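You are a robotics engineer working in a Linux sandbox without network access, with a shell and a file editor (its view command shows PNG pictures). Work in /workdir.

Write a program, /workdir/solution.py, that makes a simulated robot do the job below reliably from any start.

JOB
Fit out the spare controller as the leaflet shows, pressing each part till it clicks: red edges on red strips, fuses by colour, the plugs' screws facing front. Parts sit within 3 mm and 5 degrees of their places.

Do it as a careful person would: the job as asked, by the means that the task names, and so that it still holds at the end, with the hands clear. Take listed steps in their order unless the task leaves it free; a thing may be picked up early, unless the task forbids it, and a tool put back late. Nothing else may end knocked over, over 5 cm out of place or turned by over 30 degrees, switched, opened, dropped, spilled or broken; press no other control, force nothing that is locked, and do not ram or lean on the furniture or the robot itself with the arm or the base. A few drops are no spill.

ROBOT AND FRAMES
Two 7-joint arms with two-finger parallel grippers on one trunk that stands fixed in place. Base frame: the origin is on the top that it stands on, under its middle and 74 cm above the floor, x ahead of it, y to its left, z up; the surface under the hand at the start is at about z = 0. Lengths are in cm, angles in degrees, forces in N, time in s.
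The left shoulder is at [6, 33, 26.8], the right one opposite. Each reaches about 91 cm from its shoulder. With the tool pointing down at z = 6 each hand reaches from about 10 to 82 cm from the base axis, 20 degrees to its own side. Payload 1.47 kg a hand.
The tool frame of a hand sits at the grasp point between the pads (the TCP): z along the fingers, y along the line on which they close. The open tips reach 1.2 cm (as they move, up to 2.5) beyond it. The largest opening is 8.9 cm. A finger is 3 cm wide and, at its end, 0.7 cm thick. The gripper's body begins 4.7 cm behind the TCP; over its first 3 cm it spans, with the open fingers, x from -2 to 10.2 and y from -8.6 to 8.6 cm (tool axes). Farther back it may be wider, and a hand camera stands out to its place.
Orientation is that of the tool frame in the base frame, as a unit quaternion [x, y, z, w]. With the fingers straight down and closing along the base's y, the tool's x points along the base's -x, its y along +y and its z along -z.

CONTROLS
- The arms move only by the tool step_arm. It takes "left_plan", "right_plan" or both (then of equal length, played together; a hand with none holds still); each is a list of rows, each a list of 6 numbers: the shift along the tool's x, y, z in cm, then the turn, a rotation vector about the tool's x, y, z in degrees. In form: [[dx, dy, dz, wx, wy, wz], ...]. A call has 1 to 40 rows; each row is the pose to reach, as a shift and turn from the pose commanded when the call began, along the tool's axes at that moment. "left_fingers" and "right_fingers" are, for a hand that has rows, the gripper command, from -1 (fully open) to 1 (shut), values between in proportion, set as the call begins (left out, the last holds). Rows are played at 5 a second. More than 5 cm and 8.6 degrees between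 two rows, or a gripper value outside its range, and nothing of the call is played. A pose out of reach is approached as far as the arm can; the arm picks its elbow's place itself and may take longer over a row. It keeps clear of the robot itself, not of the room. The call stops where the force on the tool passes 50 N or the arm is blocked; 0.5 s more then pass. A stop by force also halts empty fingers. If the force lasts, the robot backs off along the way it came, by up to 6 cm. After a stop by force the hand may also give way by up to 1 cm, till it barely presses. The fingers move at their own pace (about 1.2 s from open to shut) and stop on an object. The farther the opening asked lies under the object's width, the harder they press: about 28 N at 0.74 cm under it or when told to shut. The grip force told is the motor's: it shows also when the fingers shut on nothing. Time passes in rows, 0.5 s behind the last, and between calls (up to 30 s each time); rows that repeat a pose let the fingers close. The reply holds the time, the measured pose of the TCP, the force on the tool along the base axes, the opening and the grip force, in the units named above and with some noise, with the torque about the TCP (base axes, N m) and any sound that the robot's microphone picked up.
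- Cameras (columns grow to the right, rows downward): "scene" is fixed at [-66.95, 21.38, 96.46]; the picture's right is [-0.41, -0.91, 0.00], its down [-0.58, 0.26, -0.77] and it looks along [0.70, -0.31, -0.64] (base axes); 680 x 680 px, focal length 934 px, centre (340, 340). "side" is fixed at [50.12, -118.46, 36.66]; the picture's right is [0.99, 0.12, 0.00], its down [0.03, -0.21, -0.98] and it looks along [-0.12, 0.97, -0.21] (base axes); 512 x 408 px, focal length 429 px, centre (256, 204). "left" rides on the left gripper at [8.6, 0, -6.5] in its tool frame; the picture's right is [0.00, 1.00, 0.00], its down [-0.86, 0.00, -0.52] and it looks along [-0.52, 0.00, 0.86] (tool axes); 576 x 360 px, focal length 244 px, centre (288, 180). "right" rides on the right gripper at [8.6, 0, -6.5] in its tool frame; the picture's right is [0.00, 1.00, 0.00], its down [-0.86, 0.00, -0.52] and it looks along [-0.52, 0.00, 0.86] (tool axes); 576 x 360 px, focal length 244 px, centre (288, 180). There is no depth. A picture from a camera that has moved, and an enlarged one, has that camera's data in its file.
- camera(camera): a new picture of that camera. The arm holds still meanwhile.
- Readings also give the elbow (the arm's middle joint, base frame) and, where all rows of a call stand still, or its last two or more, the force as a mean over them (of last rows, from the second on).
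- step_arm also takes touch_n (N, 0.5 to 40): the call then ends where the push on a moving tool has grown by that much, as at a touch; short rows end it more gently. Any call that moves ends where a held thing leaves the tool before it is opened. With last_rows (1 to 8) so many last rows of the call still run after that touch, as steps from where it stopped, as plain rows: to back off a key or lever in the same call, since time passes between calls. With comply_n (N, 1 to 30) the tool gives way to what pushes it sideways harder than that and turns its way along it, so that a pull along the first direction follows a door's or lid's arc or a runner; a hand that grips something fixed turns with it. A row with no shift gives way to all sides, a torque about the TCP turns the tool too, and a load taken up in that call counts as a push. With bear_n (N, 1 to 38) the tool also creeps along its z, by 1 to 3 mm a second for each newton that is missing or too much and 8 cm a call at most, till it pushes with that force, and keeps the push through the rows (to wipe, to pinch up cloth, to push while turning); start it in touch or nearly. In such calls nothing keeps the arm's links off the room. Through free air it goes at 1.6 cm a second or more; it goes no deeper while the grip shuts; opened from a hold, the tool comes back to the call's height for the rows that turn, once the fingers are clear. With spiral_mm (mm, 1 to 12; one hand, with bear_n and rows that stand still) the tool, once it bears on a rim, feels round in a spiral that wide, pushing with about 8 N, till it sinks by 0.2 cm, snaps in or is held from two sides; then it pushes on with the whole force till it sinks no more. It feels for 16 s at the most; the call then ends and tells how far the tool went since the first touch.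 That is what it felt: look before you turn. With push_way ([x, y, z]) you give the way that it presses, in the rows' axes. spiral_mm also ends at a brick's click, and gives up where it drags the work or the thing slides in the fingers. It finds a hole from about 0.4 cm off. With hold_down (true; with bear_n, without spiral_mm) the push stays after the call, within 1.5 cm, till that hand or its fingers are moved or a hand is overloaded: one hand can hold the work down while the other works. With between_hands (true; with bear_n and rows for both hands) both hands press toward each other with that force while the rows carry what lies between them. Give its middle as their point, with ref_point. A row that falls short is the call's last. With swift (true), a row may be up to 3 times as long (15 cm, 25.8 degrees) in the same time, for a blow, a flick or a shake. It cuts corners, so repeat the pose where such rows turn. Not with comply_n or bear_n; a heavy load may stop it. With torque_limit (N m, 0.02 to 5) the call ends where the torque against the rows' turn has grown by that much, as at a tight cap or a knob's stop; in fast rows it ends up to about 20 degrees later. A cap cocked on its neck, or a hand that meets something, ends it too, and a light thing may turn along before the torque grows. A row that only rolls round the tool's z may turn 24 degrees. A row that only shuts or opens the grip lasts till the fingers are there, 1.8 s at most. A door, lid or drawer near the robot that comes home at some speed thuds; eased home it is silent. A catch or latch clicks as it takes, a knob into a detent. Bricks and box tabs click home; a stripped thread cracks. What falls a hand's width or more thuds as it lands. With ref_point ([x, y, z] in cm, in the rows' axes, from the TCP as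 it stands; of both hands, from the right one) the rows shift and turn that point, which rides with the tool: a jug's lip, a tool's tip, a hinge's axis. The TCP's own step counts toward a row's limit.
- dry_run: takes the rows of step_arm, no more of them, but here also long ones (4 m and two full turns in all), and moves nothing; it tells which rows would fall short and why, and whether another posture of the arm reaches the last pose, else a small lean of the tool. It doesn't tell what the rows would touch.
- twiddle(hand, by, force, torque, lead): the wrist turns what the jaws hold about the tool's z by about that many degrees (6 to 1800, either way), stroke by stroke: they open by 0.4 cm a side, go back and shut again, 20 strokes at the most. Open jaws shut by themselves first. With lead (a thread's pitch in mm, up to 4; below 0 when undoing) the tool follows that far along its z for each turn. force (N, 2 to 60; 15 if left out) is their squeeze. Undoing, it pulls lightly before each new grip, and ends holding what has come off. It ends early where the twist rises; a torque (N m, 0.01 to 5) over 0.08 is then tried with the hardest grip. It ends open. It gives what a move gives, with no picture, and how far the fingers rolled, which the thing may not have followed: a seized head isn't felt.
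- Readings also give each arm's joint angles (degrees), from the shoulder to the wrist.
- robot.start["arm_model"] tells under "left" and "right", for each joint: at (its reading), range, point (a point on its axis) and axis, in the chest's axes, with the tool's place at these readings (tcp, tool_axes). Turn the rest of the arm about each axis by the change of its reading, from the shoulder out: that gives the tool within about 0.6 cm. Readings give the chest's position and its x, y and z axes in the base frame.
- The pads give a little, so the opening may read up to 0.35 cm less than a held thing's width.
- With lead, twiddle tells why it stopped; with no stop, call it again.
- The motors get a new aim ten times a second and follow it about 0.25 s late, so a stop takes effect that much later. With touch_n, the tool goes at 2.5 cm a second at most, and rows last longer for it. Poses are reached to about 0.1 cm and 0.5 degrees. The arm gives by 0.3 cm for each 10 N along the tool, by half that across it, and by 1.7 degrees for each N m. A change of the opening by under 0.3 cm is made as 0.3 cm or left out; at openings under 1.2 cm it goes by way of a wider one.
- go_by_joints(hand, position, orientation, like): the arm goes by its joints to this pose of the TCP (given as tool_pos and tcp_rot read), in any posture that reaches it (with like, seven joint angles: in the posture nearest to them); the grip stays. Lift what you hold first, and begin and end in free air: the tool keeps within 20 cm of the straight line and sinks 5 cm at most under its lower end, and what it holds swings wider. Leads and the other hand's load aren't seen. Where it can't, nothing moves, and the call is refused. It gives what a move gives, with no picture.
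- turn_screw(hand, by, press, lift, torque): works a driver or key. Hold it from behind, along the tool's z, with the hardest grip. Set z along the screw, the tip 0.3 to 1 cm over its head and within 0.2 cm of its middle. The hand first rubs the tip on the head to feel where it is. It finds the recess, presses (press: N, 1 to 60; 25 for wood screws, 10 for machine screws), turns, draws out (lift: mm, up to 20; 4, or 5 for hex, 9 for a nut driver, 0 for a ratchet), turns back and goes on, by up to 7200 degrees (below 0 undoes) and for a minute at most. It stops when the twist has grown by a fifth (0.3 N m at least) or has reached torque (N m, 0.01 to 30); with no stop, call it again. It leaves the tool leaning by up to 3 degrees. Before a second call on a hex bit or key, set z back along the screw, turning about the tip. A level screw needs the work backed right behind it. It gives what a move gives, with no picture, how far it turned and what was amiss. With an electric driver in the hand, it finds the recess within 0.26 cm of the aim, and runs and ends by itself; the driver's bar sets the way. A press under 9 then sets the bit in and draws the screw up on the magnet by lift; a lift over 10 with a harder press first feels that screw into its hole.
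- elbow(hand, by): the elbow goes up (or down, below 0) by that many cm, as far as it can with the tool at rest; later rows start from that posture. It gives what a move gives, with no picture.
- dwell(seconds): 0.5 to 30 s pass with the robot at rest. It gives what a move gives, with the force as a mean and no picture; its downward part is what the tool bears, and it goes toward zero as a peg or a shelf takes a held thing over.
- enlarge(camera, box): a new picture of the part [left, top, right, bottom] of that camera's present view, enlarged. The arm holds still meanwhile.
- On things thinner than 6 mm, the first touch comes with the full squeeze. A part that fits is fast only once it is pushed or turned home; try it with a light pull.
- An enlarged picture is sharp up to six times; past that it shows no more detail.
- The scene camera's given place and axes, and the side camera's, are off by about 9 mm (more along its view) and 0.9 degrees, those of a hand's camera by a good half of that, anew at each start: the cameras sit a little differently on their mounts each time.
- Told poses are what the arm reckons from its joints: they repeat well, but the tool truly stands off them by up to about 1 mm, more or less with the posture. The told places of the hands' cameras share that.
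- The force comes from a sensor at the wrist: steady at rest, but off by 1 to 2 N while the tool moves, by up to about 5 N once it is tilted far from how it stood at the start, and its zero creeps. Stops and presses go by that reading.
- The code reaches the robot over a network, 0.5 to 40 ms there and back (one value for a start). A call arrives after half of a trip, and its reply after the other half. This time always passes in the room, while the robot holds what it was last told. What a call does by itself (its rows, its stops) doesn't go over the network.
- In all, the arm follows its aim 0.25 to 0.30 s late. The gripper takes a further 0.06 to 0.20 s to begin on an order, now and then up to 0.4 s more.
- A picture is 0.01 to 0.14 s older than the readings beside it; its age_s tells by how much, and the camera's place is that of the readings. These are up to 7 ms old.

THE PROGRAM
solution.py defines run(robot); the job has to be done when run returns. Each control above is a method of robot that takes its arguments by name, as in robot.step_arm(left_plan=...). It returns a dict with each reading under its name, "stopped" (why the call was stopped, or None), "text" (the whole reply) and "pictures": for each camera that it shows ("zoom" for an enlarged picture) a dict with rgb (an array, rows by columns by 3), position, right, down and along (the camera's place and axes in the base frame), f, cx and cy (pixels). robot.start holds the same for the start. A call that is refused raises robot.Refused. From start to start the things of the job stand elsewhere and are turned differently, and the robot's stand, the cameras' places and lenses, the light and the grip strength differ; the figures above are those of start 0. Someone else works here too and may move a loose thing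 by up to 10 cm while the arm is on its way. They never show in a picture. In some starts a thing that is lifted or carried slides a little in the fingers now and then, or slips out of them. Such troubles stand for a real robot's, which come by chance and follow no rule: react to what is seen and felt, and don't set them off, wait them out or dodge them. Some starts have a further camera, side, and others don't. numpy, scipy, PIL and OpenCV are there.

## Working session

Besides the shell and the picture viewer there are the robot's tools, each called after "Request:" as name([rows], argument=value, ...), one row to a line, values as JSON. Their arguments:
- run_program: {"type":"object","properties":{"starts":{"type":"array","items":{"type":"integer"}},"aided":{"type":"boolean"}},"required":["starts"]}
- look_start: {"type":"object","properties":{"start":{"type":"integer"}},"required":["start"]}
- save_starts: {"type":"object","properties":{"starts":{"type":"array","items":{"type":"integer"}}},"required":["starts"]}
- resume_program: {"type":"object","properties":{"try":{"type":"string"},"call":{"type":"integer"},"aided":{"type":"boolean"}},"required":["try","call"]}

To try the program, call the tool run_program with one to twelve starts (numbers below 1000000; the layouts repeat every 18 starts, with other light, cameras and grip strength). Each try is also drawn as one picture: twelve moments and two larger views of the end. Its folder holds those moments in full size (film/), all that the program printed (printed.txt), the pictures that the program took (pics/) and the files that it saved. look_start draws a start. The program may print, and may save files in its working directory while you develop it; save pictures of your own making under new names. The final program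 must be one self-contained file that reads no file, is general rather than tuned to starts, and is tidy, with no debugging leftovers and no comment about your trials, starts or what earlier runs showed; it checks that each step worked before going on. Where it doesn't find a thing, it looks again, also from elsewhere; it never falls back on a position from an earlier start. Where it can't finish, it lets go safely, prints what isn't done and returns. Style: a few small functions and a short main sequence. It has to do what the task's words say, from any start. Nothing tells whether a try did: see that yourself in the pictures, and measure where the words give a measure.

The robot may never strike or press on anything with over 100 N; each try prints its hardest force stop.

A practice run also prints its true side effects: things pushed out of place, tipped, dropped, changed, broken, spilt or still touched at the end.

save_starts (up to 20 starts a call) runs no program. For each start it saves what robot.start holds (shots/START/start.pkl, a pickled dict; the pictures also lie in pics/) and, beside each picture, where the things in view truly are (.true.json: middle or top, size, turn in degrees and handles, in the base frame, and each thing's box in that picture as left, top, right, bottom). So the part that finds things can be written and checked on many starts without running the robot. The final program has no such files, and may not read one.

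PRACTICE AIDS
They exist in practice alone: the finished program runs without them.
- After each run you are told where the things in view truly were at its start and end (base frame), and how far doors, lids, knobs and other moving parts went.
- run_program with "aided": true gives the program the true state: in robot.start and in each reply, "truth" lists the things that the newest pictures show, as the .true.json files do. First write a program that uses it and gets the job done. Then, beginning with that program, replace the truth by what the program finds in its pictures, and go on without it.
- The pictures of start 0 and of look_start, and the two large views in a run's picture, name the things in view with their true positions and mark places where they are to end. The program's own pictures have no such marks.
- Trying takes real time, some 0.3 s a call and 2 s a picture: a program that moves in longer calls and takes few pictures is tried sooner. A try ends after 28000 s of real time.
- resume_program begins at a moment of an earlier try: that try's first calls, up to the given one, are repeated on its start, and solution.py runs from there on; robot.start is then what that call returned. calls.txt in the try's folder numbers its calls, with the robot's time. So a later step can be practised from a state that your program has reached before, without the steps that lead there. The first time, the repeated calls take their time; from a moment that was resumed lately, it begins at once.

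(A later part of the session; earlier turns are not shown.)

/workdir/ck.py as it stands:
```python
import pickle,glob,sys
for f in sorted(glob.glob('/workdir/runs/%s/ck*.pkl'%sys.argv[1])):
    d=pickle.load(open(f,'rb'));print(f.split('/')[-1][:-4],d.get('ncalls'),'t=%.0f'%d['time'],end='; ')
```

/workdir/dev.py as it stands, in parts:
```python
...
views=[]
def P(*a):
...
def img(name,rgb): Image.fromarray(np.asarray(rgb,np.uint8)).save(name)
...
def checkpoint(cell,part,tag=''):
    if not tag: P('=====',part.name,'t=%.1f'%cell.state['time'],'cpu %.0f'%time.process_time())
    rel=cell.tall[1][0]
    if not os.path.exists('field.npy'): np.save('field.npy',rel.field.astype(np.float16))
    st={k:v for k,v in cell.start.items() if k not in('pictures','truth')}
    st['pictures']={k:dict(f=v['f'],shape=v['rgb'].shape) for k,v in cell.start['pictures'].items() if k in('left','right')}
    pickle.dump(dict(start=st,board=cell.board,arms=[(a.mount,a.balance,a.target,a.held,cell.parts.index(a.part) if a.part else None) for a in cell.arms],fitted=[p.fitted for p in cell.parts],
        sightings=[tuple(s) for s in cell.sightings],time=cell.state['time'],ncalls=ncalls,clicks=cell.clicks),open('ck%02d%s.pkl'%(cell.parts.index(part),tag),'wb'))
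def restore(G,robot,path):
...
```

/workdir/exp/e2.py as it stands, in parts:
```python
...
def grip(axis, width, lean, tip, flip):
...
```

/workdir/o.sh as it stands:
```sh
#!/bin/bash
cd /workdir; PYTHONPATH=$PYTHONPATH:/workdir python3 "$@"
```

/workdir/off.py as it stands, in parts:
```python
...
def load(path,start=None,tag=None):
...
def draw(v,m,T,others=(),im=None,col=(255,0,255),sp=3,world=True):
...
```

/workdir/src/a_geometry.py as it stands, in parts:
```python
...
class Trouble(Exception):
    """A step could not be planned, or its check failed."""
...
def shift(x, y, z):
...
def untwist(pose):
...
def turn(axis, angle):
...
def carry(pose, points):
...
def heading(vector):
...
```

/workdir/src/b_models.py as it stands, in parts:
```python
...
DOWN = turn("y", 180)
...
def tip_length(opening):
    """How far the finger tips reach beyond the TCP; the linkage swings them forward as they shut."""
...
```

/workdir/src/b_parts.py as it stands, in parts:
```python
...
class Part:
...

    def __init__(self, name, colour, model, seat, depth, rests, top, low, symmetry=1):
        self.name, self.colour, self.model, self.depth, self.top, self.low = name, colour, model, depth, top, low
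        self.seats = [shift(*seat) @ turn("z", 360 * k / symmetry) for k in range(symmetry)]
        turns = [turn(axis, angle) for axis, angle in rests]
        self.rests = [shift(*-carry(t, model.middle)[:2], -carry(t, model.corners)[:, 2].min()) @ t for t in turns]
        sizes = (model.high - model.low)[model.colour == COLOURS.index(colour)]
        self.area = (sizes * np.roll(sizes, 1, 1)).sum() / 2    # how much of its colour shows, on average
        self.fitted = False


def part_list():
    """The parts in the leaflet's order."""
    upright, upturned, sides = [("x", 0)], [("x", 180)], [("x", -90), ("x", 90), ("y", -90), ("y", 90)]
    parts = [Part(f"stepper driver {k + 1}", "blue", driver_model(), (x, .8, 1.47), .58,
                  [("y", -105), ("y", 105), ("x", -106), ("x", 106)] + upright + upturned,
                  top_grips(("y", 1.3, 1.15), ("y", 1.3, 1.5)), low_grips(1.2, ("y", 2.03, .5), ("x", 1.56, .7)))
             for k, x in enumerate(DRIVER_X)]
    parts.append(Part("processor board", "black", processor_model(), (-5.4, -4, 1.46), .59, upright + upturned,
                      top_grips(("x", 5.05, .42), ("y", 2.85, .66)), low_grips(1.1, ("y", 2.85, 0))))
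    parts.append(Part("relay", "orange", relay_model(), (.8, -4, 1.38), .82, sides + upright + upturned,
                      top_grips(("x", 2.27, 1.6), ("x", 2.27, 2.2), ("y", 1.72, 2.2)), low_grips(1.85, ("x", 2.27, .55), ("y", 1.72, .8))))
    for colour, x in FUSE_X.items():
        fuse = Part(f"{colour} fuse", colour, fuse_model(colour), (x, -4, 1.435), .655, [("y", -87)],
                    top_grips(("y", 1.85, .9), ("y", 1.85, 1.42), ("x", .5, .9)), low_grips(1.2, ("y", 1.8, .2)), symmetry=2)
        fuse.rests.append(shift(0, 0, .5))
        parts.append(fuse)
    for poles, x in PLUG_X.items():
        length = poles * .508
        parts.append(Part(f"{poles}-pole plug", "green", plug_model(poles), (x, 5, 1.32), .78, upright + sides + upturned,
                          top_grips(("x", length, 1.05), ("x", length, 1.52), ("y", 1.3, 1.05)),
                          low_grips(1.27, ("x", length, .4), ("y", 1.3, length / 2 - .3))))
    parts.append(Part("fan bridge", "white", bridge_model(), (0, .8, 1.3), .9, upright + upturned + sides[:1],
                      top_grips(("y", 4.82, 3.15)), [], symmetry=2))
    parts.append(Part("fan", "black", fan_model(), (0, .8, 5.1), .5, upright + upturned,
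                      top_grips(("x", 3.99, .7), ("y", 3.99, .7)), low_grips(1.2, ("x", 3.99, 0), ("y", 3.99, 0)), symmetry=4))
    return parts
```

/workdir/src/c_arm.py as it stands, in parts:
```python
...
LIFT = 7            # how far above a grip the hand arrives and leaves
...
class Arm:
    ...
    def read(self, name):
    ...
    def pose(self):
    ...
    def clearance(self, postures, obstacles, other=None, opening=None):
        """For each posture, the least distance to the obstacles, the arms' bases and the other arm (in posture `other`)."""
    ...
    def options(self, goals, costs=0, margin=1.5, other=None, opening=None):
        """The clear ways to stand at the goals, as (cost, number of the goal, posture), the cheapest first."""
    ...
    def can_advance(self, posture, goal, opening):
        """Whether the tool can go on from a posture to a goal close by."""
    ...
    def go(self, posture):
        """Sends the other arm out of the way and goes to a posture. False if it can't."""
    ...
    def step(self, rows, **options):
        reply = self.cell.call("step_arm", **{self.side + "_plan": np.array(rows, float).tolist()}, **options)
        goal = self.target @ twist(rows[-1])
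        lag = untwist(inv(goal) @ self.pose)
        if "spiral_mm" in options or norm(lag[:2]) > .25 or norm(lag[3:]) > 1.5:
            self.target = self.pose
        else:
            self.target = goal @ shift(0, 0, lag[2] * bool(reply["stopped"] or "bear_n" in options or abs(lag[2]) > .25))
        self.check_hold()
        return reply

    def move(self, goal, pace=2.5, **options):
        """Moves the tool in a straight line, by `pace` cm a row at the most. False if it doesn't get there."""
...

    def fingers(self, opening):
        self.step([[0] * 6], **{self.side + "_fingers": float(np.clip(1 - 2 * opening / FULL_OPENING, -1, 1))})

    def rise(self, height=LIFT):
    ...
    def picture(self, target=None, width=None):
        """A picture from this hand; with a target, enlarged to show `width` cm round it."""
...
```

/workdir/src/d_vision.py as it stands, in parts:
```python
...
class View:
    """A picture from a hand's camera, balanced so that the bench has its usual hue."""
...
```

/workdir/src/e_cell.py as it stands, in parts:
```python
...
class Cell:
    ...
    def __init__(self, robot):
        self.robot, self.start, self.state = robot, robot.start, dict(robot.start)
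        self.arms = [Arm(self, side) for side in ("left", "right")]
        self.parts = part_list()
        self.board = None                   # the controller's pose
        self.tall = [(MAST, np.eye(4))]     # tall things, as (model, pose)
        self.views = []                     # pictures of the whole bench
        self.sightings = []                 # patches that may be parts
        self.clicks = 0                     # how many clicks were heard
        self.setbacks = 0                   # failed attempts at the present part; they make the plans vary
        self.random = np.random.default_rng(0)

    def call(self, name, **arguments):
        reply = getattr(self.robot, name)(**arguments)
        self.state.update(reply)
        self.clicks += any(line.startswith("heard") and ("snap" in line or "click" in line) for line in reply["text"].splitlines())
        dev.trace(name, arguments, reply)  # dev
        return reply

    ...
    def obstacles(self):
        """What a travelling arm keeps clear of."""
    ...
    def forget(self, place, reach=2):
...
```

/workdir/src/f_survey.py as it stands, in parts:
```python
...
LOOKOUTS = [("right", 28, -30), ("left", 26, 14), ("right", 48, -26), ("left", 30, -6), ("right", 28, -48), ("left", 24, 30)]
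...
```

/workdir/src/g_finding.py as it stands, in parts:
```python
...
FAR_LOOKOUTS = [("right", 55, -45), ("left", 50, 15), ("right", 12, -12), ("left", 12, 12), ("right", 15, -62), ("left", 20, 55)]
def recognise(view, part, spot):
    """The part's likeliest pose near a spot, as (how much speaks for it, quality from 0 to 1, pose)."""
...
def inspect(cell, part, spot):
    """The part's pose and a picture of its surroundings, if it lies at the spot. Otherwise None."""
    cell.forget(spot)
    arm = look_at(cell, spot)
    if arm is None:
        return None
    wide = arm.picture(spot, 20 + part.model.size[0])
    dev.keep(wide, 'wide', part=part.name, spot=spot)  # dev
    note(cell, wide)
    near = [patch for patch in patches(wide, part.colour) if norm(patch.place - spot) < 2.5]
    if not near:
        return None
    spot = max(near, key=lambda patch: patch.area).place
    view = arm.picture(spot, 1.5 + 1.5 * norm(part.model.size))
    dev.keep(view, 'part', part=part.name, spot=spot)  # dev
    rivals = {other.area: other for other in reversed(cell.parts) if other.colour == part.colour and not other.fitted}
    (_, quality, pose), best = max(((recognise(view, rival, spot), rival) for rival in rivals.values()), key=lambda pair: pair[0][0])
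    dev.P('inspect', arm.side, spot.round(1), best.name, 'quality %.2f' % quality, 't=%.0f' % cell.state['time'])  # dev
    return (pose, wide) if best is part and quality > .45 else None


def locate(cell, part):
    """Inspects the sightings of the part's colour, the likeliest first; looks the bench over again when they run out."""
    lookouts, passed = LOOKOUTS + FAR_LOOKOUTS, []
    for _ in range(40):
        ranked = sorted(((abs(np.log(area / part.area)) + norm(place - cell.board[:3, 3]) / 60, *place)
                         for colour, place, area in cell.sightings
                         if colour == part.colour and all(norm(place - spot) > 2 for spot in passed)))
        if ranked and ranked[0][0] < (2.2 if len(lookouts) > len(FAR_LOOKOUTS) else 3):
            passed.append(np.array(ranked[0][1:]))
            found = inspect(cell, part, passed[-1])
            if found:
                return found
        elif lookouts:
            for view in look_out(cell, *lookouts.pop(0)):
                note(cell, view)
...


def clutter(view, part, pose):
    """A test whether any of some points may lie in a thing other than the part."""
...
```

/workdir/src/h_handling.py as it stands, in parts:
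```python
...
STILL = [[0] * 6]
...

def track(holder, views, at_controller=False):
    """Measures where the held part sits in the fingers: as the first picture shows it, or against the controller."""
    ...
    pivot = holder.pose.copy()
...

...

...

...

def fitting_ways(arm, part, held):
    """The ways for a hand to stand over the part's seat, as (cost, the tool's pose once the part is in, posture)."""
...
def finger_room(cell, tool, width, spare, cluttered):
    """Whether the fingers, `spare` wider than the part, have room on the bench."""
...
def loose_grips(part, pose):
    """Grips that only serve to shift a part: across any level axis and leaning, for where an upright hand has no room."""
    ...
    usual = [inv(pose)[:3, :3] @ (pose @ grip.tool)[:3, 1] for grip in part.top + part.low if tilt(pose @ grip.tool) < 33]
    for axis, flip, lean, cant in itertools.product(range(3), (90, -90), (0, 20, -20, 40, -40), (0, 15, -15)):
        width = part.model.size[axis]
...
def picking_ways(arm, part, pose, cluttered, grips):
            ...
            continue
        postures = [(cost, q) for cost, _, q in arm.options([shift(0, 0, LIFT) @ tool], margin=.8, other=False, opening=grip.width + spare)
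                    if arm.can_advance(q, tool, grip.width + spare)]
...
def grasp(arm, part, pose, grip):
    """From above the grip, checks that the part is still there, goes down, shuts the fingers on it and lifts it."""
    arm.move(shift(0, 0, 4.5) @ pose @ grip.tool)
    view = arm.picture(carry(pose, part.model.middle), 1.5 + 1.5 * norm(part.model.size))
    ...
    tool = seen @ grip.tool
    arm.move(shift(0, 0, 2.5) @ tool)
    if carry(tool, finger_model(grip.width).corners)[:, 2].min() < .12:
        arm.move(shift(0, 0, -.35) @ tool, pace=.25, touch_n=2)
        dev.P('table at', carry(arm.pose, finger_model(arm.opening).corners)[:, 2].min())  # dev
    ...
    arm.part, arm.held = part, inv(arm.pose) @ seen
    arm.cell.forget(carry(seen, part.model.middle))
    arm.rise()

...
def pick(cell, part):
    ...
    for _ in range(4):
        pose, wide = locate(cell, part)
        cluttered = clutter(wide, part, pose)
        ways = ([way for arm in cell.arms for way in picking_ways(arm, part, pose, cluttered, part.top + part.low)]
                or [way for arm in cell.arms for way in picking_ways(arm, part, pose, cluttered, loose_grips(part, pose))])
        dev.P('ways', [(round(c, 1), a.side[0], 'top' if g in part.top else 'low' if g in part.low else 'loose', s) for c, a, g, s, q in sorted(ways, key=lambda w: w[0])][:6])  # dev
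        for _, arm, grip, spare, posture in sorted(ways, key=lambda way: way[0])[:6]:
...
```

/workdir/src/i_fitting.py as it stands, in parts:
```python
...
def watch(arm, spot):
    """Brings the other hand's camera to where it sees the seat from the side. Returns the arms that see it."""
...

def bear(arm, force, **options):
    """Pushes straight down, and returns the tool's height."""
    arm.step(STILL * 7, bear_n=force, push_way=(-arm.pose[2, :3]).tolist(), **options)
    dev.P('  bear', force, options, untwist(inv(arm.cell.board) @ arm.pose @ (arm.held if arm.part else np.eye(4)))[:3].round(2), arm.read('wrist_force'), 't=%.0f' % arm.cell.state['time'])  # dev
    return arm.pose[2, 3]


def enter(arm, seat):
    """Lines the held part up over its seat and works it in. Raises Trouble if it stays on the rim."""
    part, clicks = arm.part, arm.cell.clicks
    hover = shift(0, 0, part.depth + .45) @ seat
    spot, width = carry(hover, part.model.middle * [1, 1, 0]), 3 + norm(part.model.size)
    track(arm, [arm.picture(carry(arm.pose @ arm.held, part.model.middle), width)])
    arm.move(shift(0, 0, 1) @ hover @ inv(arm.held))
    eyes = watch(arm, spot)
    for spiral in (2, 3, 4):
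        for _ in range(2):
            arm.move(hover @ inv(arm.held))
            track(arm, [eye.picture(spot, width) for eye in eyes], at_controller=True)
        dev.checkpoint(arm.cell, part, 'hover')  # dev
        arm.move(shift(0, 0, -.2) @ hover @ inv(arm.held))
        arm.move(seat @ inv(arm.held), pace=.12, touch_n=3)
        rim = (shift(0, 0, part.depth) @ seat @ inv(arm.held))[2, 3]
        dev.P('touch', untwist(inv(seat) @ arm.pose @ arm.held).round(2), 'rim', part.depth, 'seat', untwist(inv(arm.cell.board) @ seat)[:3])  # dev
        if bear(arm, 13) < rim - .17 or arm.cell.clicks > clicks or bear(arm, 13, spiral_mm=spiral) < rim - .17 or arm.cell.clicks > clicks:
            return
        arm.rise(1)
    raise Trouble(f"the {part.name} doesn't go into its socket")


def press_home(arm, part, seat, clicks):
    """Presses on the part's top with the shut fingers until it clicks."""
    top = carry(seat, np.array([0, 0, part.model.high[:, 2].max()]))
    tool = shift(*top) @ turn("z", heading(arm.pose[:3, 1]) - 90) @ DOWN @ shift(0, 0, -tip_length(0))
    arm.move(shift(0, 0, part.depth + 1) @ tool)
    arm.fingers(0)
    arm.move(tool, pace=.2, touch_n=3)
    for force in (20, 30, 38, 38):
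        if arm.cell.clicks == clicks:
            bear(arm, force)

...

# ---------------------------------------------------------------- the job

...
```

Request:
resume_program(try="028_start0", call=103, aided=true)

```text
start 0: the program ran to its end; ended at 138 s after 17 calls; force stops 0; side effects: cb driver2 is still touched; picture: runs/031_start0/film.png
truly, at the start (base frame, cm): stepper driver middle [27.2, -33.1, 0.7], turned 84.0 degrees; stepper driver middle [43.8, -23.6, 0.7], turned 151.0 degrees; stepper driver middle [22.8, -1.5, 0.7], turned 107.0 degrees; stepper driver middle [20.5, -27.1, 0.7], turned -97.0 degrees; stepper driver middle [20.3, 20.1, 0.7], turned 130.0 degrees; processor board middle [37.1, -7.0, 0.7], turned 48.0 degrees; relay middle [10.3, 2.7, 0.9], turned 160.0 degrees; red fuse middle [53.1, -37.1, 1.4], turned -74.0 degrees; yellow fuse middle [52.0, -33.2, 1.4], turned -74.0 degrees; small terminal plug middle [44.6, -29.8, 0.7], turned 1.0 degrees; medium terminal plug middle [43.1, -13.9, 1.1], turned -44.0 degrees; large terminal plug middle [47.9, -26.6, 1.1], turned -54.0 degrees; fan bridge middle [72.6, -30.2, 2.2], turned -107.0 degrees; fan middle [41.0, -37.4, 0.8], turned -138.0 degrees; controller leaflet middle [56.4, -1.9, 13.3], turned -54.0 degrees; fuse holder middle [52.5, -35.1, 0.6], turned -74.0 degrees
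truly, at the end (base frame, cm): stepper driver middle [27.2, -33.1, 0.7], turned 84.0 degrees; stepper driver middle [26.1, -12.7, 3.7], turned -45.0 degrees; stepper driver middle [22.8, -1.5, 0.7], turned 107.0 degrees; stepper driver middle [20.5, -27.1, 0.7], turned -97.0 degrees; stepper driver middle [20.3, 20.1, 0.7], turned 130.0 degrees; processor board middle [37.1, -7.0, 0.7], turned 48.0 degrees; relay middle [10.3, 2.7, 0.9], turned 160.0 degrees; red fuse middle [53.1, -37.1, 1.4], turned -74.0 degrees; yellow fuse middle [52.0, -33.2, 1.4], turned -74.0 degrees; small terminal plug middle [44.6, -29.8, 0.7], turned 1.0 degrees; medium terminal plug middle [43.1, -13.9, 1.1], turned -44.0 degrees; large terminal plug middle [47.9, -26.6, 1.1], turned -54.0 degrees; fan bridge middle [72.6, -30.2, 2.2], turned -107.0 degrees; fan middle [41.0, -37.4, 0.8], turned -138.0 degrees; controller leaflet middle [56.4, -1.9, 13.3], turned -54.0 degrees; fuse holder middle [52.5, -35.1, 0.6], turned -74.0 degrees
```

```bash
cd /workdir; d=$(ls -d runs/* | tail -1); echo $d; grep -v 'stopped in row' $d/dbg.txt | cut -c1-400; cat $d/printed.txt | tail
```

```text
runs/031_start0
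lag [ 0.013 -0.045  0.035 -0.24  -0.084 -0.058]
[0 0 0] [-0.014  0.    -0.    -0.    -0.     0.   ]
[0.05 0.   0.  ] [-0.064  0.    -0.    -0.    -0.     0.   ]
[0.05 0.   0.  ] [-0.029  0.014  0.    -0.    -0.     0.   ]
[-0.05  0.    0.  ] [ 0.021  0.014  0.    -0.    -0.     0.   ]
[0.   0.05 0.  ] [ 0.021 -0.036  0.    -0.    -0.     0.   ]
[0.   0.05 0.  ] [-0.042  0.034 -0.012 -0.    -0.     0.   ]
[ 0.   -0.05  0.  ] [-0.042  0.084 -0.022 -0.    -0.     0.   ]
[ 0.  -0.2  0. ] [-0.015  0.058 -0.018 -0.    -0.     0.   ]
[ 0.   0.  -0.3] [-0.027  0.053 -0.008 -0.    -0.     0.   ]
[0.  0.  0.3] [-0.036 -0.049 -0.077 -0.    -0.     0.   ]
[ 0  0 -2] [-0.066  0.005 -0.038 -0.    -0.     0.   ]
[0 0 2] [-0.008 -0.02  -0.017 -0.    -0.     0.   ]
[ 1  0 -1] [-0.047  0.036 -0.072 -0.    -0.     0.   ]
[-1  0  1] [-0.015  0.057 -0.078 -0.    -0.     0.   ]
[ 0  1 -1] [-0.025  0.01  -0.073 -0.    -0.     0.   ]
[ 0 -1  1] [-0.079 -0.007 -0.078 -0.    -0.     0.   ]
[0 0 0] [-0.064  0.007 -0.088 -0.    -0.     0.   ]
```

```bash
cd /workdir; python3 - <<'E'
p='src/c_arm.py';s=open(p).read()
s=s.replace('''if "spiral_mm" in options or norm(lag[:2]) > .25 or norm(lag[3:]) > 1.5:''','''if "bear_n" in options or norm(lag[:2]) > .25 or norm(lag[3:]) > 1.5:''')
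s=s.replace('''bool(reply["stopped"] or "bear_n" in options or abs(lag[2]) > .25)''','''bool(reply["stopped"] or abs(lag[2]) > .25)''')
s=s.replace('''    def fingers(self, opening):''','''    def line_up(self, goal):
        """Moves to a pose in free air, and nudges the tool till its sticky joints have it there."""
        self.move(goal)
        for _ in range(4):
            miss = (goal - self.pose)[:3, 3]
            if norm(miss[:2]) > .035:
                self.move(shift(*miss * .8) @ self.target)
        self.target = self.pose

    def fingers(self, opening):''')
open(p,'w').write(s)

p='src/b_parts.py';s=open(p).read()
s=s.replace('''rests, top, low, symmetry=1):
        self.name, self.colour, self.model, self.depth, self.top, self.low = name, colour, model, depth, top, low
''','''rests, top, low, symmetry=1, hole=0):
        self.name, self.colour, self.model, self.depth, self.top, self.low = name, colour, model, depth, top, low
        self.hole = hole            # the width of an opening in its top, which pressing fingers have to span
''')
s=s.replace('''        self.fitted = False
''','''        self.fitted = False
        self.left_at = None         # its pose, if it was left loose in its socket
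''')
s=s.replace('''[], symmetry=2))''','''[], symmetry=2, hole=3.8))''')
open(p,'w').write(s)

p='src/i_fitting.py';s=open(p).read()
old=s[s.index("def bear("):s.index("# ---------------------------------------------------------------- the job")]
new='''def bear(arm, force, **options):
    """Pushes straight down, giving way to the sides unless told otherwise. Returns the tool's height."""
    arm.step(STILL * 7, bear_n=force, push_way=(-arm.pose[2, :3]).tolist(), **options or dict(comply_n=1))
    dev.P('  bear', force, options, untwist(inv(arm.cell.board) @ arm.pose @ (arm.held if arm.part else np.eye(4)))[:3].round(2), arm.read('wrist_force'), 't=%.0f' % arm.cell.state['time'])  # dev
    return arm.pose[2, 3]


def press(arm, forces):
    """Pushes harder and harder till the part clicks, then once more. False if it doesn't click."""
    for force in forces:
        bear(arm, force)
        if arm.cell.clicked:
            bear(arm, force)
            break
    return arm.cell.clicked


def enter(arm, seat):
    """Lines the held part up over its seat and works it in. Raises Trouble if it stays on the rim."""
    part = arm.part
    rim = shift(0, 0, part.depth) @ seat
    spot, width = carry(rim, part.model.middle * [1, 1, 0] + [0, 0, .45]), 3 + norm(part.model.size)
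    track(arm, [arm.picture(carry(arm.pose @ arm.held, part.model.middle), width)])
    arm.move(shift(0, 0, 1.5) @ rim @ inv(arm.held))
    eyes = watch(arm, spot)
    for spiral in (2, 3, 4):
        for _ in range(2):
            arm.move(shift(0, 0, .45) @ rim @ inv(arm.held))
            track(arm, [eye.picture(spot, width) for eye in eyes], at_controller=True)
        dev.checkpoint(arm.cell, part, 'hover')  # dev
        tool = rim @ inv(arm.held)
        arm.line_up(shift(0, 0, .2) @ tool)
        dev.P('lined', untwist(inv(seat) @ arm.pose @ arm.held).round(2), 'rim', part.depth, 'seat', untwist(inv(arm.cell.board) @ seat)[:3])  # dev
        bear(arm, 5)
        if bear(arm, 15) > tool[2, 3] - .13 and not arm.cell.clicked:
            bear(arm, 11, spiral_mm=spiral)
            bear(arm, 15)
        if arm.pose[2, 3] < tool[2, 3] - .13 or arm.cell.clicked:
            return
        arm.rise(1)
    raise Trouble(f"the {part.name} doesn't go into its socket")


def press_on_top(arm, part, seat):
    """Presses on the part with the finger tips until it clicks."""
    top = carry(seat, np.array([0, 0, part.model.high[:, 2].max()]))
    tool = shift(*top) @ turn("z", heading(arm.pose[:3, 1]) - 90) @ DOWN @ shift(0, 0, -tip_length(part.hole))
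    arm.rise(2.5)
    arm.move(shift(0, 0, part.depth + 1) @ tool)
    arm.fingers(part.hole)
    arm.move(tool, pace=.2, touch_n=3)
    press(arm, (15, 25, 32, 38, 38))
    bear(arm, 2)


def fit_part(arm):
    """Takes the held part to its seat and presses it till it clicks."""
    cell, part = arm.cell, arm.part
    goal = next((goal for _, goal, posture in fitting_ways(arm, part, arm.held) if arm.go(posture)), None)
    if goal is None:
        raise Trouble(f"the hand finds no way to the seat of the {part.name}")
    seat, cell.clicked = goal @ arm.held, False
    enter(arm, seat)
    press(arm, (15,) if cell.clicked else (20, 24))
    bear(arm, 2)
    arm.part = None
    arm.fingers(arm.opening + 1)
    if not cell.clicked:
        press_on_top(arm, part, seat)
    arm.rise()
    dev.P('FITTED', part.name, cell.clicked, 't=%.0f' % cell.state['time'])  # dev
    part.fitted = cell.clicked
    if not part.fitted:
        part.left_at = shift(0, 0, part.depth / 2) @ seat
        raise Trouble(f"the {part.name} didn't click")


'''
s=s.replace(old,new)
open(p,'w').write(s)

p='src/e_cell.py';s=open(p).read()
s=s.replace("self.clicks = 0                     # how many clicks were heard","self.clicked = False                # whether the present part was heard to click")
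s=s.replace("self.clicks += any(","self.clicked |= any(")
open(p,'w').write(s)

p='src/h_handling.py';s=open(p).read()
s=s.replace('''        pose, wide = locate(cell, part)
        cluttered = clutter(wide, part, pose)
''','''        pose, cluttered = locate(cell, part)
''')
open(p,'w').write(s)

p='src/g_finding.py';s=open(p).read()
s=s.replace('''"""The part's pose and a picture of its surroundings, if it lies at the spot. Otherwise None."""''','''"""The part's pose and a test for clutter round it, if it lies at the spot. Otherwise None."""''')
s=s.replace("return (pose, wide) if best","return (pose, clutter(wide, part, pose)) if best")
s=s.replace('''    lookouts, passed = LOOKOUTS + FAR_LOOKOUTS, []
''','''    if part.left_at is not None:
        pose, part.left_at = part.left_at, None
        return pose, lambda points: False
    lookouts, passed = LOOKOUTS + FAR_LOOKOUTS, []
''')
open(p,'w').write(s)
s=open('dev.py').read().replace(",clicks=cell.clicks","")
open('dev.py','w').write(s)
s=open('src/h_handling.py').read().replace("[(round(c, 1), a.side[0], 'top' if g in part.top else 'low' if g in part.low else 'loose', s) for c, a, g, s, q in sorted(ways, key=lambda w: w[0])][:6]","['%.1f %s %s %s' % (c, a.side[0], 'top' if g in part.top else 'low' if g in part.low else 'loose', s) for c, a, g, s, q in sorted(ways, key=lambda w: w[0])][:4]")
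open('src/h_handling.py','w').write(s)
E
cat > show.sh <<'E'
#!/bin/bash
# show.sh RUN [from-pattern]
grep -v -e '  guess' -e '\[o[0-9]' -e '^calib' -e '^ \[' -e '^resid' -e 'stopped in row' /workdir/runs/$1/dbg.txt | cut -c1-${W:-190}
tail -15 /workdir/runs/$1/printed.txt
E
chmod +x show.sh; python3 build.py
```

```text
1440 lines
```

Request:
run_program(starts=[0], aided=true)

```text
start 0: the program ran to its end; ended at 657 s after 433 calls; force stops 0; side effects: none; picture: runs/032_start0/film.png
truly, at the start (base frame, cm): stepper driver middle [27.2, -33.1, 0.7], turned 84.0 degrees; stepper driver middle [43.8, -23.6, 0.7], turned 151.0 degrees; stepper driver middle [22.8, -1.5, 0.7], turned 107.0 degrees; stepper driver middle [20.5, -27.1, 0.7], turned -97.0 degrees; stepper driver middle [20.3, 20.1, 0.7], turned 130.0 degrees; processor board middle [37.1, -7.0, 0.7], turned 48.0 degrees; relay middle [10.3, 2.7, 0.9], turned 160.0 degrees; red fuse middle [53.1, -37.1, 1.4], turned -74.0 degrees; yellow fuse middle [52.0, -33.2, 1.4], turned -74.0 degrees; small terminal plug middle [44.6, -29.8, 0.7], turned 1.0 degrees; medium terminal plug middle [43.1, -13.9, 1.1], turned -44.0 degrees; large terminal plug middle [47.9, -26.6, 1.1], turned -54.0 degrees; fan bridge middle [72.6, -30.2, 2.2], turned -107.0 degrees; fan middle [41.0, -37.4, 0.8], turned -138.0 degrees; controller leaflet middle [56.4, -1.9, 13.3], turned -54.0 degrees; fuse holder middle [52.5, -35.1, 0.6], turned -74.0 degrees
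truly, at the end (base frame, cm): stepper driver middle [29.9, -16.7, 2.6], turned -45.0 degrees; stepper driver middle [25.9, -12.8, 2.6], turned -45.0 degrees; stepper driver middle [31.9, -18.7, 2.6], turned -45.0 degrees; stepper driver middle [27.9, -14.8, 2.6], turned -45.0 degrees; stepper driver middle [33.9, -20.7, 2.6], turned -46.0 degrees; processor board middle [22.7, -16.3, 2.1], turned -45.0 degrees; relay middle [10.3, 2.7, 0.9], turned 160.0 degrees; red fuse middle [53.1, -37.1, 1.4], turned -74.0 degrees; yellow fuse middle [52.0, -33.2, 1.4], turned -74.0 degrees; small terminal plug middle [44.6, -29.8, 0.7], turned 1.0 degrees; medium terminal plug middle [43.1, -13.9, 1.1], turned -44.0 degrees; large terminal plug middle [47.9, -26.6, 1.1], turned -54.0 degrees; fan bridge middle [72.6, -30.2, 2.2], turned -107.0 degrees; fan middle [41.0, -37.4, 0.8], turned -138.0 degrees
relay: no hand can get at the relay
relay: no hand can get at the relay
relay: no hand can get at the relay
relay: no hand can get at the relay
relay: no hand can get at the relay
relay: no hand can get at the relay
Stopped: the relay could not be fitted. Not fitted: relay, red fuse, yellow fuse, 3-pole plug, 4-pole plug, 6-pole plug, fan bridge, fan
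```

```bash
cd /workdir; d=$(ls runs | tail -1); ./show.sh $d | grep -v '^track'
```

```text
board [ 29.344 -17.211  -0.023  -0.13    0.049 -45.084]
===== stepper driver 1 t=65.7 cpu 14
inspect right [ 43.3 -23.3   1. ] stepper driver 1 quality 0.74 t=74
ways ['2.1 r low 1.4', '2.4 l low 1.4', '3.3 l low 1.4', '3.4 r low 1.4']
hover right [-0.01  0.02 -0.01 -0.14  0.24 -0.26] share 0.74 tilt 15
grasp 2.05 2.03 28.1 [-0.1  0.2  0.6]
FLIP right [ 16.7  -6.3  -1.2 150.8 -23.3  27.2  64.9] [ 56.378   5.969  -0.736 138.128  99.115  25.717  55.328] [ 48.4   6.    7.6 138.1  98.6  24.7  55.5]
take 1.29 1.3 [ 0.7 -0.3  0.1] [-0.9 -0.4 -0.1] [0. 0. 0. 0. 0. 0.]
lined [ 0.    0.    0.79  0.21 -0.17  0.03] rim 0.58 seat [-5.6   0.8   1.47]
  bear 5 {} [-5.6   0.77  2.03] [-0.4 -0.5  4.7] t=122
  bear 15 {} [-5.61  0.78  1.88] [-1.   0.5 14.2] t=124
  bear 20 {} [-5.59  0.78  1.77] [ 0.1  0.4 19.7] t=126
   ~ step_arm #108 t=127.8 ['heard: snap']
  bear 24 {} [-5.57  0.79  1.44] [-0.7  1.2 24.6] t=128
  bear 24 {} [-5.57  0.79  1.44] [-0.9 -0.6 24. ] t=130
  bear 2 {} [-5.58  0.8   1.44] [ 1.1 -2.5  2.1] t=132
FITTED stepper driver 1 True t=135
===== stepper driver 2 t=134.6 cpu 22
inspect left [ 20.5 -27.6   1. ] stepper driver 2 quality 0.61 t=142
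ways ['3.1 l low 1.4', '3.6 l low 1.4', '4.4 l low 1.4', '5.3 l low 1.4']
hover left [-0.01  0.06 -0.01  0.58  0.03  0.43] share 0.74 tilt 2
grasp 2.05 2.03 27.6 [-0.5 -0.1  0.4]
take 1.29 1.3 [-0.7 -0.9 -0.3] [ 0.5 -0.2  0.4] [0. 0. 0. 0. 0. 0.]
REFUSED right [ 16.6   6.5   4.  153.6 -42.7 -26.1   4.6] [ 39.847 -24.938   0.005 162.916  -0.042  42.192  84.967]
lined [ 0.   -0.01  0.83 -0.18  0.27 -0.19] rim 0.58 seat [-2.8   0.8   1.47]
  bear 5 {} [-2.81  0.86  2.07] [ 0.6 -1.2  4.7] t=210
  bear 15 {} [-2.81  0.83  2.01] [-0.7 -2.4 15.7] t=212
   ~ step_arm #165 t=228.7 ['the right tool went since the first touch: [0.03, 0.01, -0.18]']
  bear 11 {'spiral_mm': 2} [-2.84  0.8   1.84] [-5.1 -4.3 10.6] t=229
  bear 15 {} [-2.83  0.8   1.83] [ 0.  -2.4 15.6] t=231
  bear 20 {} [-2.84  0.81  1.82] [ 0.9 -1.  18.8] t=233
  bear 24 {} [-2.81  0.81  1.76] [-0.5 -0.8 23.4] t=235
  bear 2 {} [-2.8   0.78  1.77] [-0.1  2.6  2.5] t=237
  bear 15 {} [-2.77  0.78  6.46] [ 0.1 -1.8 15.3] t=245
   ~ step_arm #176 t=247.4 ['heard: snap']
  bear 25 {} [-2.75  0.76  6.2 ] [ 0.2 -0.5 20.4] t=247
  bear 25 {} [-2.75  0.76  6.2 ] [-1.   0.8 25. ] t=249
  bear 2 {} [-2.83  0.25  6.22] [-0.3 -0.3  3.3] t=251
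FITTED stepper driver 2 True t=253
===== stepper driver 3 t=253.0 cpu 32
inspect right [ 27.2 -32.3   1. ] stepper driver 3 quality 0.91 t=261
ways ['2.5 l low 1.4', '3.1 r low 1.4', '3.7 l low 1.4', '4.6 l low 1.4']
hover left [ 0.02  0.05  0.08 -0.06  0.23  0.07] share 0.87 tilt 15
grasp 2.05 2.03 27.7 [-0.2 -0.1  0.2]
take 1.29 1.3 [-0.2 -0.5 -0.2] [-0.2  0.  -0.1] [0. 0. 0. 0. 0. 0.]
REFUSED right [ 31.1  12.6   8.2 148.1 -41.7 -36.1  -6.8] [ 32.819  -5.651   4.112 155.109 -20.954   2.968  36.478]
lined [ 0.02 -0.02  0.73 -0.33  0.03  0.11] rim 0.58 seat [0.   0.8  1.47]
  bear 5 {} [-0.01  0.89  2.03] [ 0.3 -0.4  4.2] t=320
  bear 15 {} [0.03 0.88 1.99] [-1.8 -1.5 15.4] t=322
   ~ step_arm #229 t=339.2 ['the right tool went since the first touch: [0.0, 0.02, -0.15]']
  bear 11 {'spiral_mm': 2} [0.   0.83 1.84] [-3.4 -1.8  9.1] t=339
  bear 15 {} [0.01 0.84 1.82] [-1.4 -0.8 15.5] t=341
  bear 20 {} [0.01 0.84 1.81] [-0.5  0.5 18.4] t=343
  bear 24 {} [0.   0.83 1.73] [-0.9 -0.6 24.8] t=345
  bear 2 {} [0.01 0.8  1.75] [2.5 0.6 1.6] t=347
  bear 15 {} [-0.01  0.8   6.46] [-1.1 -0.5 15.2] t=356
  bear 25 {} [-0.04  0.8   6.44] [-0.9 -0.4 25. ] t=357
   ~ step_arm #241 t=359.4 ['heard: snap']
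  bear 32 {} [-0.03  0.71  6.21] [-0.2  0.3 30.5] t=359
  bear 32 {} [-0.03  0.71  6.2 ] [ 1.7  0.2 31.6] t=361
  bear 2 {} [-0.18  0.13  6.22] [1.7 0.4 2.5] t=363
FITTED stepper driver 3 True t=365
===== stepper driver 4 t=365.1 cpu 43
inspect left [22.6 -0.7  1. ] stepper driver 4 quality 0.71 t=370
ways ['2.4 r low 1.4', '2.7 l low 1.4', '3.5 l low 1.4', '3.9 r low 1.4']
hover right [-0.02 -0.01 -0.11  0.11 -0.23  0.17] share 0.89 tilt 14
grasp 2.05 2.03 27.7 [0.1 0.2 0.1]
take 1.29 1.3 [-1.4 -0.3  0.6] [ 1.2 -0.1 -1. ] [0. 0. 0. 0. 0. 0.]
lined [ 0.01 -0.01  0.77 -0.26 -0.18 -0.17] rim 0.58 seat [2.8  0.8  1.47]
  bear 5 {} [2.82 0.78 2.  ] [-0.8 -0.5  4. ] t=428
   ~ step_arm #289 t=430.5 ['heard: snap']
  bear 15 {} [2.82 0.79 1.55] [-1.1  2.1 14.6] t=430
  bear 15 {} [2.82 0.78 1.54] [-0.3  0.4 14.8] t=432
  bear 15 {} [2.83 0.79 1.54] [-0.4  0.4 14.7] t=434
  bear 2 {} [2.84 0.79 1.53] [ 0.1 -1.3  2.5] t=436
FITTED stepper driver 4 True t=439
===== stepper driver 5 t=439.3 cpu 52
inspect right [19.9 20.6  1. ] stepper driver 5 quality 0.72 t=448
ways ['2.2 r low 1.4', '3.5 r low 1.4', '3.6 r low 1.4', '3.7 r low 1.4']
hover right [ 0.01 -0.02  0.04 -0.12 -0.02 -0.13] share 0.88 tilt 15
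grasp 2.05 2.03 27.4 [0.  0.3 0. ]
take 1.29 1.3 [-0.8 -0.9  0.1] [ 0.   0.4 -0.7] [0. 0. 0. 0. 0. 0.]
lined [ 0.   -0.04  0.75  0.07 -0.17 -0.03] rim 0.58 seat [5.6  0.8  1.47]
  bear 5 {} [5.6  0.74 2.03] [-1.   0.5  4.3] t=509
  bear 15 {} [5.61 0.79 1.79] [-0.8  0.2 14.1] t=511
   ~ step_arm #346 t=512.6 ['heard: snap']
  bear 20 {} [5.65 0.8  1.49] [ 0.1  0.6 19.2] t=513
  bear 20 {} [5.65 0.8  1.49] [ 0.  -1.3 18.6] t=514
  bear 2 {} [5.64 0.81 1.49] [ 1.  -2.3  2.5] t=516
FITTED stepper driver 5 True t=519
===== processor board t=519.4 cpu 64
inspect right [ 40.9 -37.4   1. ] fan quality 0.57 t=527
inspect right [36.9 -7.   1. ] processor board quality 0.94 t=531
ways ['1.1 l top 1.4', '2.0 l top 1.4', '2.3 r top 1.4', '2.6 r top 1.4']
hover left [ 0.05  0.16 -0.01  0.05  0.16 -0.3 ] share 0.77 tilt 1
grasp 5.08 5.05 26.7 [-0.3 -0.2  0.1]
lined [ 0.02 -0.01  0.78 -0.06  0.19 -0.17] rim 0.59 seat [-5.4  -4.    1.46]
  bear 5 {} [-5.32 -3.98  2.01] [-0.2 -0.3  4.7] t=568
  bear 15 {} [-5.38 -4.01  1.81] [-1.5  1.4 13.9] t=570
   ~ step_arm #386 t=571.8 ['heard: snap']
  bear 20 {} [-5.39 -4.01  1.4 ] [-0.3  1.1 19. ] t=572
  bear 20 {} [-5.38 -4.01  1.39] [-1.3  1.3 21.5] t=574
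  bear 2 {} [-5.38 -4.01  1.4 ] [ 0.9 -2.9  0.6] t=576
FITTED processor board True t=579
===== relay t=579.0 cpu 78
inspect right [10.5  3.1  1. ] relay quality 0.92 t=587
ways []
TROUBLE relay no hand can get at the relay t=587
inspect right [10.5  3.2  1. ] relay quality 0.87 t=598
ways []
TROUBLE relay no hand can get at the relay t=598
inspect right [10.5  3.1  1. ] relay quality 0.85 t=610
ways []
TROUBLE relay no hand can get at the relay t=610
inspect right [10.5  3.1  1. ] relay quality 0.88 t=621
ways []
TROUBLE relay no hand can get at the relay t=621
inspect right [10.5  3.2  1. ] relay quality 0.94 t=632
ways []
TROUBLE relay no hand can get at the relay t=632
inspect right [10.5  3.2  1. ] relay quality 0.94 t=644
ways []
TROUBLE relay no hand can get at the relay t=644
relay: no hand can get at the relay
relay: no hand can get at the relay
relay: no hand can get at the relay
relay: no hand can get at the relay
relay: no hand can get at the relay
relay: no hand can get at the relay
Stopped: the relay could not be fitted. Not fitted: relay, red fuse, yellow fuse, 3-pole plug, 4-pole plug, 6-pole plug, fan bridge, fan
```

```bash
cd /workdir; python3 ck.py 032_start0; cat >> off.py <<'E'
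def back(path):
    cell=dev.restore(globals(),types.SimpleNamespace(start={}),path)
    recs=pickle.load(open('/workdir/runs/'+path.split('/')[0]+'/views.pkl','rb'))['views']
    return cell,recs
def view_of(cell,r):
    arm=cell.arms[r['side']=='right']
    cell.state[arm.side+'_tool_pos']=r['tool'][:3,3];cell.state[arm.side+'_tcp_rot']=Rotation.from_matrix(r['tool'][:3,:3]).as_quat()
    cell.state[arm.side+'_opening']=r['opening']
    for k,q in r['joints'].items(): cell.state[k+'_joint angles']=q
    t=r['told']
    return View(dict(rgb=r['rgb'],f=r['f'],cx=r['centre'][0]+.5,cy=r['centre'][1]+.5,position=t[:3,3],right=t[:3,0],down=t[:3,1],along=t[:3,2]),arm)
dev.P=print
E
cat > /tmp/a.py <<'E'
from off import *
cell,recs=back('032_start0/ck06')
part=cell.parts[6]
rs=[r for r in recs if r.get('part')=='relay'][:2]
wide,v=[view_of(cell,r) for r in rs]
_,q,pose=recognise(v,part,rs[1]['spot'])
cl=clutter(wide,part,pose)
dev.img('v/a.png',np.hstack([wide.rgb,draw(v,part.model,pose)]))
for g in loose_grips(part,pose):
    tool=pose@g.tool
    if g.cost>3.7: continue
    row_=[]
    for arm in cell.arms:
        o=arm.options([shift(0,0,LIFT)@tool],margin=-99,other=False,opening=g.width+1.4)
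        rooms=[(round(arm.clearance([q],cell.obstacles(),False,g.width+1.4)[0],1),arm.can_advance(q,tool,g.width+1.4)) for _,_,q in o]
        row_.append(max(rooms) if rooms else None)
    print('%.1f'%g.cost,tool[:3,2].round(2),tool[:3,0].round(2),finger_room(cell,tool,g.width,1.4,cl),finger_room(cell,tool,g.width,1.4,lambda p:False),[(float(r[0]),bool(r[1])) if r else r for r in row_])
E
./o.sh /tmp/a.py
```

```text
ck00 65 t=66; ck00hover 103 t=117; ck01 112 t=135; ck01hover 161 t=204; ck02 179 t=253; ck02hover 224 t=314; ck03 244 t=365; ck03hover 285 t=422; ck04 294 t=439; ck04hover 338 t=499; ck05 350 t=519; ck05hover 381 t=560; ck06 390 t=579;   guess relay [  9.7   1.2   0.9 -89.3  14.3 -17.4] share 0.92 alike 4.93 of 6.05
  guess relay [  9.7   1.2   0.9  18.5 115.8 115.2] share 0.92 alike 4.93 of 6.05
  guess relay [ 12.3   2.5   0.9 -77.8 -54.2  53.8] share 0.44 alike 4.62 of 6.09
0.0 [ 0.  0. -1.] [-0.34 -0.94 -0.  ] True True [(0.1, False), (0.1, False)]
1.9 [-0.24  0.09 -0.97] [-0.34 -0.94 -0.  ] True True [(0.3, False), (0.3, False)]
1.9 [ 0.24 -0.09 -0.97] [-0.34 -0.94 -0.  ] True True [(-1.3, False), (-1.3, False)]
0.8 [-0.12 -0.32 -0.94] [-0.32 -0.88  0.34] True True [(0.0, False), (0.0, False)]
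2.7 [-0.35 -0.24 -0.91] [-0.24 -0.91  0.33] True True [(-0.1, False), (-0.1, False)]
2.7 [ 0.11 -0.4  -0.91] [-0.41 -0.85  0.33] True True [(-0.4, False), (-0.4, False)]
0.8 [ 0.12  0.32 -0.94] [-0.32 -0.88 -0.34] True True [(-0.3, False), (-0.3, False)]
2.7 [-0.11  0.4  -0.91] [-0.41 -0.85 -0.33] True True [(0.5, False), (0.5, False)]
2.7 [ 0.35  0.24 -0.91] [-0.24 -0.91 -0.33] True True [(-4.8, False), (-4.8, False)]
1.6 [-0.22 -0.6  -0.77] [-0.26 -0.72  0.64] True True [(0.1, False), (0.1, True)]
3.5 [-0.41 -0.54 -0.74] [-0.11 -0.78  0.62] True True [(0.2, True), (0.2, True)]
3.5 [-0.04 -0.67 -0.74] [-0.42 -0.66  0.62] True True [(-0.3, False), (-0.3, True)]
1.6 [ 0.22  0.6  -0.77] [-0.26 -0.72 -0.64] True True [(-1.4, False), (-1.4, False)]
3.5 [ 0.04  0.67 -0.74] [-0.42 -0.66 -0.62] True True [(-0.1, False), (-0.1, False)]
3.5 [ 0.41  0.54 -0.74] [-0.11 -0.78 -0.62] False True [(-2.9, False), (-1.6, False)]
0.0 [-0. -0. -1.] [ 0.34  0.94 -0.  ] True True [(0.1, False), (0.1, False)]
1.9 [ 0.24 -0.09 -0.97] [ 0.34  0.94 -0.  ] True True [(-1.3, False), (-1.3, False)]
1.9 [-0.24  0.09 -0.97] [ 0.34  0.94 -0.  ] True True [(0.3, False), (0.3, False)]
0.8 [ 0.12  0.32 -0.94] [0.32 0.88 0.34] True True [(-0.3, False), (-0.3, False)]
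2.7 [ 0.35  0.24 -0.91] [0.24 0.91 0.33] True True [(-4.8, False), (-4.8, False)]
2.7 [-0.11  0.4  -0.91] [0.41 0.85 0.33] True True [(0.5, False), (0.5, False)]
0.8 [-0.12 -0.32 -0.94] [ 0.32  0.88 -0.34] True True [(0.0, True), (0.0, True)]
2.7 [ 0.11 -0.4  -0.91] [ 0.41  0.85 -0.33] True True [(-0.4, False), (-0.4, False)]
2.7 [-0.35 -0.24 -0.91] [ 0.24  0.91 -0.33] True True [(-0.1, False), (-0.1, False)]
1.6 [ 0.22  0.6  -0.77] [0.26 0.72 0.64] True True [(-1.4, False), (-1.4, False)]
3.5 [ 0.41  0.54 -0.74] [0.11 0.78 0.62] False True [(-1.6, False), (-1.6, False)]
3.5 [ 0.04  0.67 -0.74] [0.42 0.66 0.62] True True [(-0.1, False), (-0.1, False)]
1.6 [-0.22 -0.6  -0.77] [ 0.26  0.72 -0.64] False True [(0.1, False), (0.1, True)]
3.5 [-0.04 -0.67 -0.74] [ 0.42  0.66 -0.62] False True [(-0.3, True), (-0.3, True)]
3.5 [-0.41 -0.54 -0.74] [ 0.11  0.78 -0.62] False True [(0.2, True), (0.2, True)]
2.0 [-0.  0. -1.] [ 0.94 -0.34 -0.  ] True True [(-0.1, False), (-0.1, False)]
2.8 [ 0.32 -0.12 -0.94] [ 0.88 -0.32  0.34] True True [(-1.7, False), (-2.1, False)]
2.8 [-0.32  0.12 -0.94] [ 0.88 -0.32 -0.34] True True [(0.2, True), (0.2, True)]
3.6 [ 0.6  -0.22 -0.77] [ 0.72 -0.26  0.64] False True [(-1.6, False), (-2.7, False)]
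3.6 [-0.6   0.22 -0.77] [ 0.72 -0.26 -0.64] True True [(0.3, True), (0.3, True)]
2.0 [ 0. -0. -1.] [-0.94  0.34 -0.  ] True True [(-0.1, False), (-0.1, False)]
2.8 [-0.32  0.12 -0.94] [-0.88  0.32  0.34] True True [(0.2, False), (0.2, False)]
2.8 [ 0.32 -0.12 -0.94] [-0.88  0.32 -0.34] True True [(-1.7, False), (-2.1, False)]
3.6 [-0.6   0.22 -0.77] [-0.72  0.26  0.64] True True [(0.3, True), (0.3, True)]
3.6 [ 0.6  -0.22 -0.77] [-0.72  0.26 -0.64] False True [(-1.6, False), (-2.7, False)]
```

View /workdir/v/a.png

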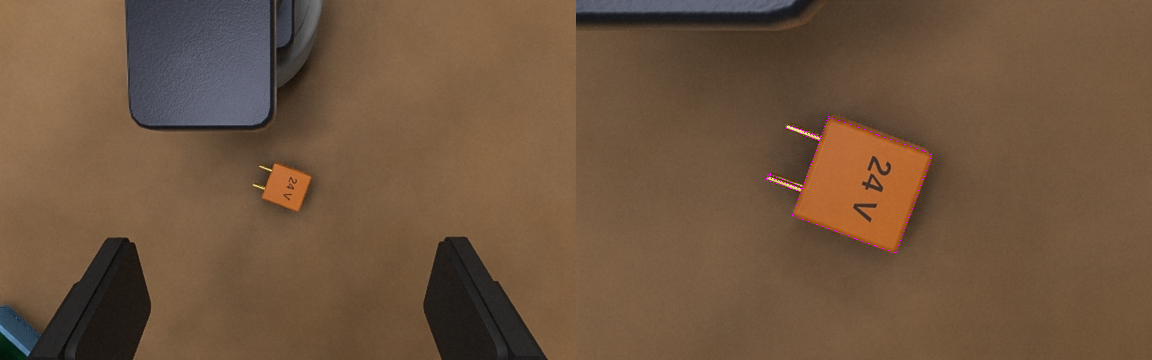

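```bash
cd /workdir; cat truths.py | head -20; python3 - <<'E'
p='src/h_handling.py';s=open(p).read()
s=s.replace('''arm.options([shift(0, 0, LIFT) @ tool], margin=.8, other=False, opening=grip.width + spare)''','''arm.options([backed(tool, LIFT)], margin=.8, other=False, opening=grip.width + spare)''')
s=s.replace('''def track(holder''','''def backed(tool, height):
    """The tool drawn back along its fingers till it is that much higher."""
    return tool @ shift(0, 0, height / tool[2, 2])


def track(holder''')
s=s.replace("arm.move(shift(0, 0, 4.5) @ pose @ grip.tool)","arm.move(backed(pose @ grip.tool, 4.5))")
s=s.replace("arm.move(shift(0, 0, 2.5) @ tool)","arm.move(backed(tool, 2.5))")
s=s.replace("arm.move(shift(0, 0, -.35) @ tool, pace=.25, touch_n=2)","arm.move(backed(tool, -.35), pace=.25, touch_n=2)")
s=s.replace('''    arm.cell.forget(carry(seen, part.model.middle))
    arm.rise()''','''    arm.cell.forget(carry(seen, part.model.middle))
    arm.move(backed(arm.target, LIFT), pace=1.5)''')
s=s.replace("(0, 20, -20, 40, -40), (0, 15, -15)","(0, 20, -20, 38, -38, 55, -55), (0, 15, -15)")
open(p,'w').write(s)
p='src/i_fitting.py';s=open(p).read()
s=s.replace('''    press(arm, (15, 25, 32, 38, 38))
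    bear(arm, 2)
''','''    press(arm, (15, 25, 32, 38, 38))
''')
open(p,'w').write(s)
E
python3 - <<'E'
import json
d=json.load(open('/workdir/shots/0/pics/000_scene.true.json')) if __import__('os').path.exists('/workdir/shots/0/pics/000_scene.true.json') else None
print(str(d)[:600])
E
ls shots/0 shots/0/pics; ls shots | tr '\n' ' '
```

```text
import json,glob,numpy as np
TR={}
for s in range(18):
    th={}
    for f in glob.glob(f'/workdir/shots/{s}/pics/*.true.json'):
        for t in json.load(open(f))['things']: th[(t['name'],tuple(t['centre']))]=t
    TR[s]=list(th.values())
{'time_s': 0.0, 'things': [{'name': 'stepper driver', 'centre': [27.2, -33.1, 0.7], 'size': [1.6, 2.0, 2.3], 'yaw': 84.0, 'tilt': 105, 'foot_top_z': [-0.3, 1.8], 'box': [412, 354, 430, 371]}, {'name': 'stepper driver', 'centre': [43.8, -23.6, 0.7], 'size': [1.6, 2.0, 2.3], 'yaw': 151.0, 'tilt': 105, 'foot_top_z': [-0.3, 1.8], 'box': [318, 309, 329, 325]}, {'name': 'stepper driver', 'centre': [22.8, -1.5, 0.7], 'size': [1.6, 2.0, 2.3], 'yaw': 107.0, 'tilt': 105, 'foot_top_z': [-0.3, 1.8], 'box': [224, 431, 246, 452]}, {'name': 'stepper driver', 'centre': [20.5, -27.1, 0.7], 'size': [1.6, 2.0, 2
shots/0:
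pics
start.pkl

shots/0/pics:
000_left.json
000_left.png
000_left.true.json
000_right.json
000_right.png
000_right.true.json
000_scene.json
000_scene.png
000_scene.true.json
000_side.json
000_side.png
000_side.true.json
0 1 10 11 12 13 14 15 16 17 2 3 4 5 6 7 8 9 
```

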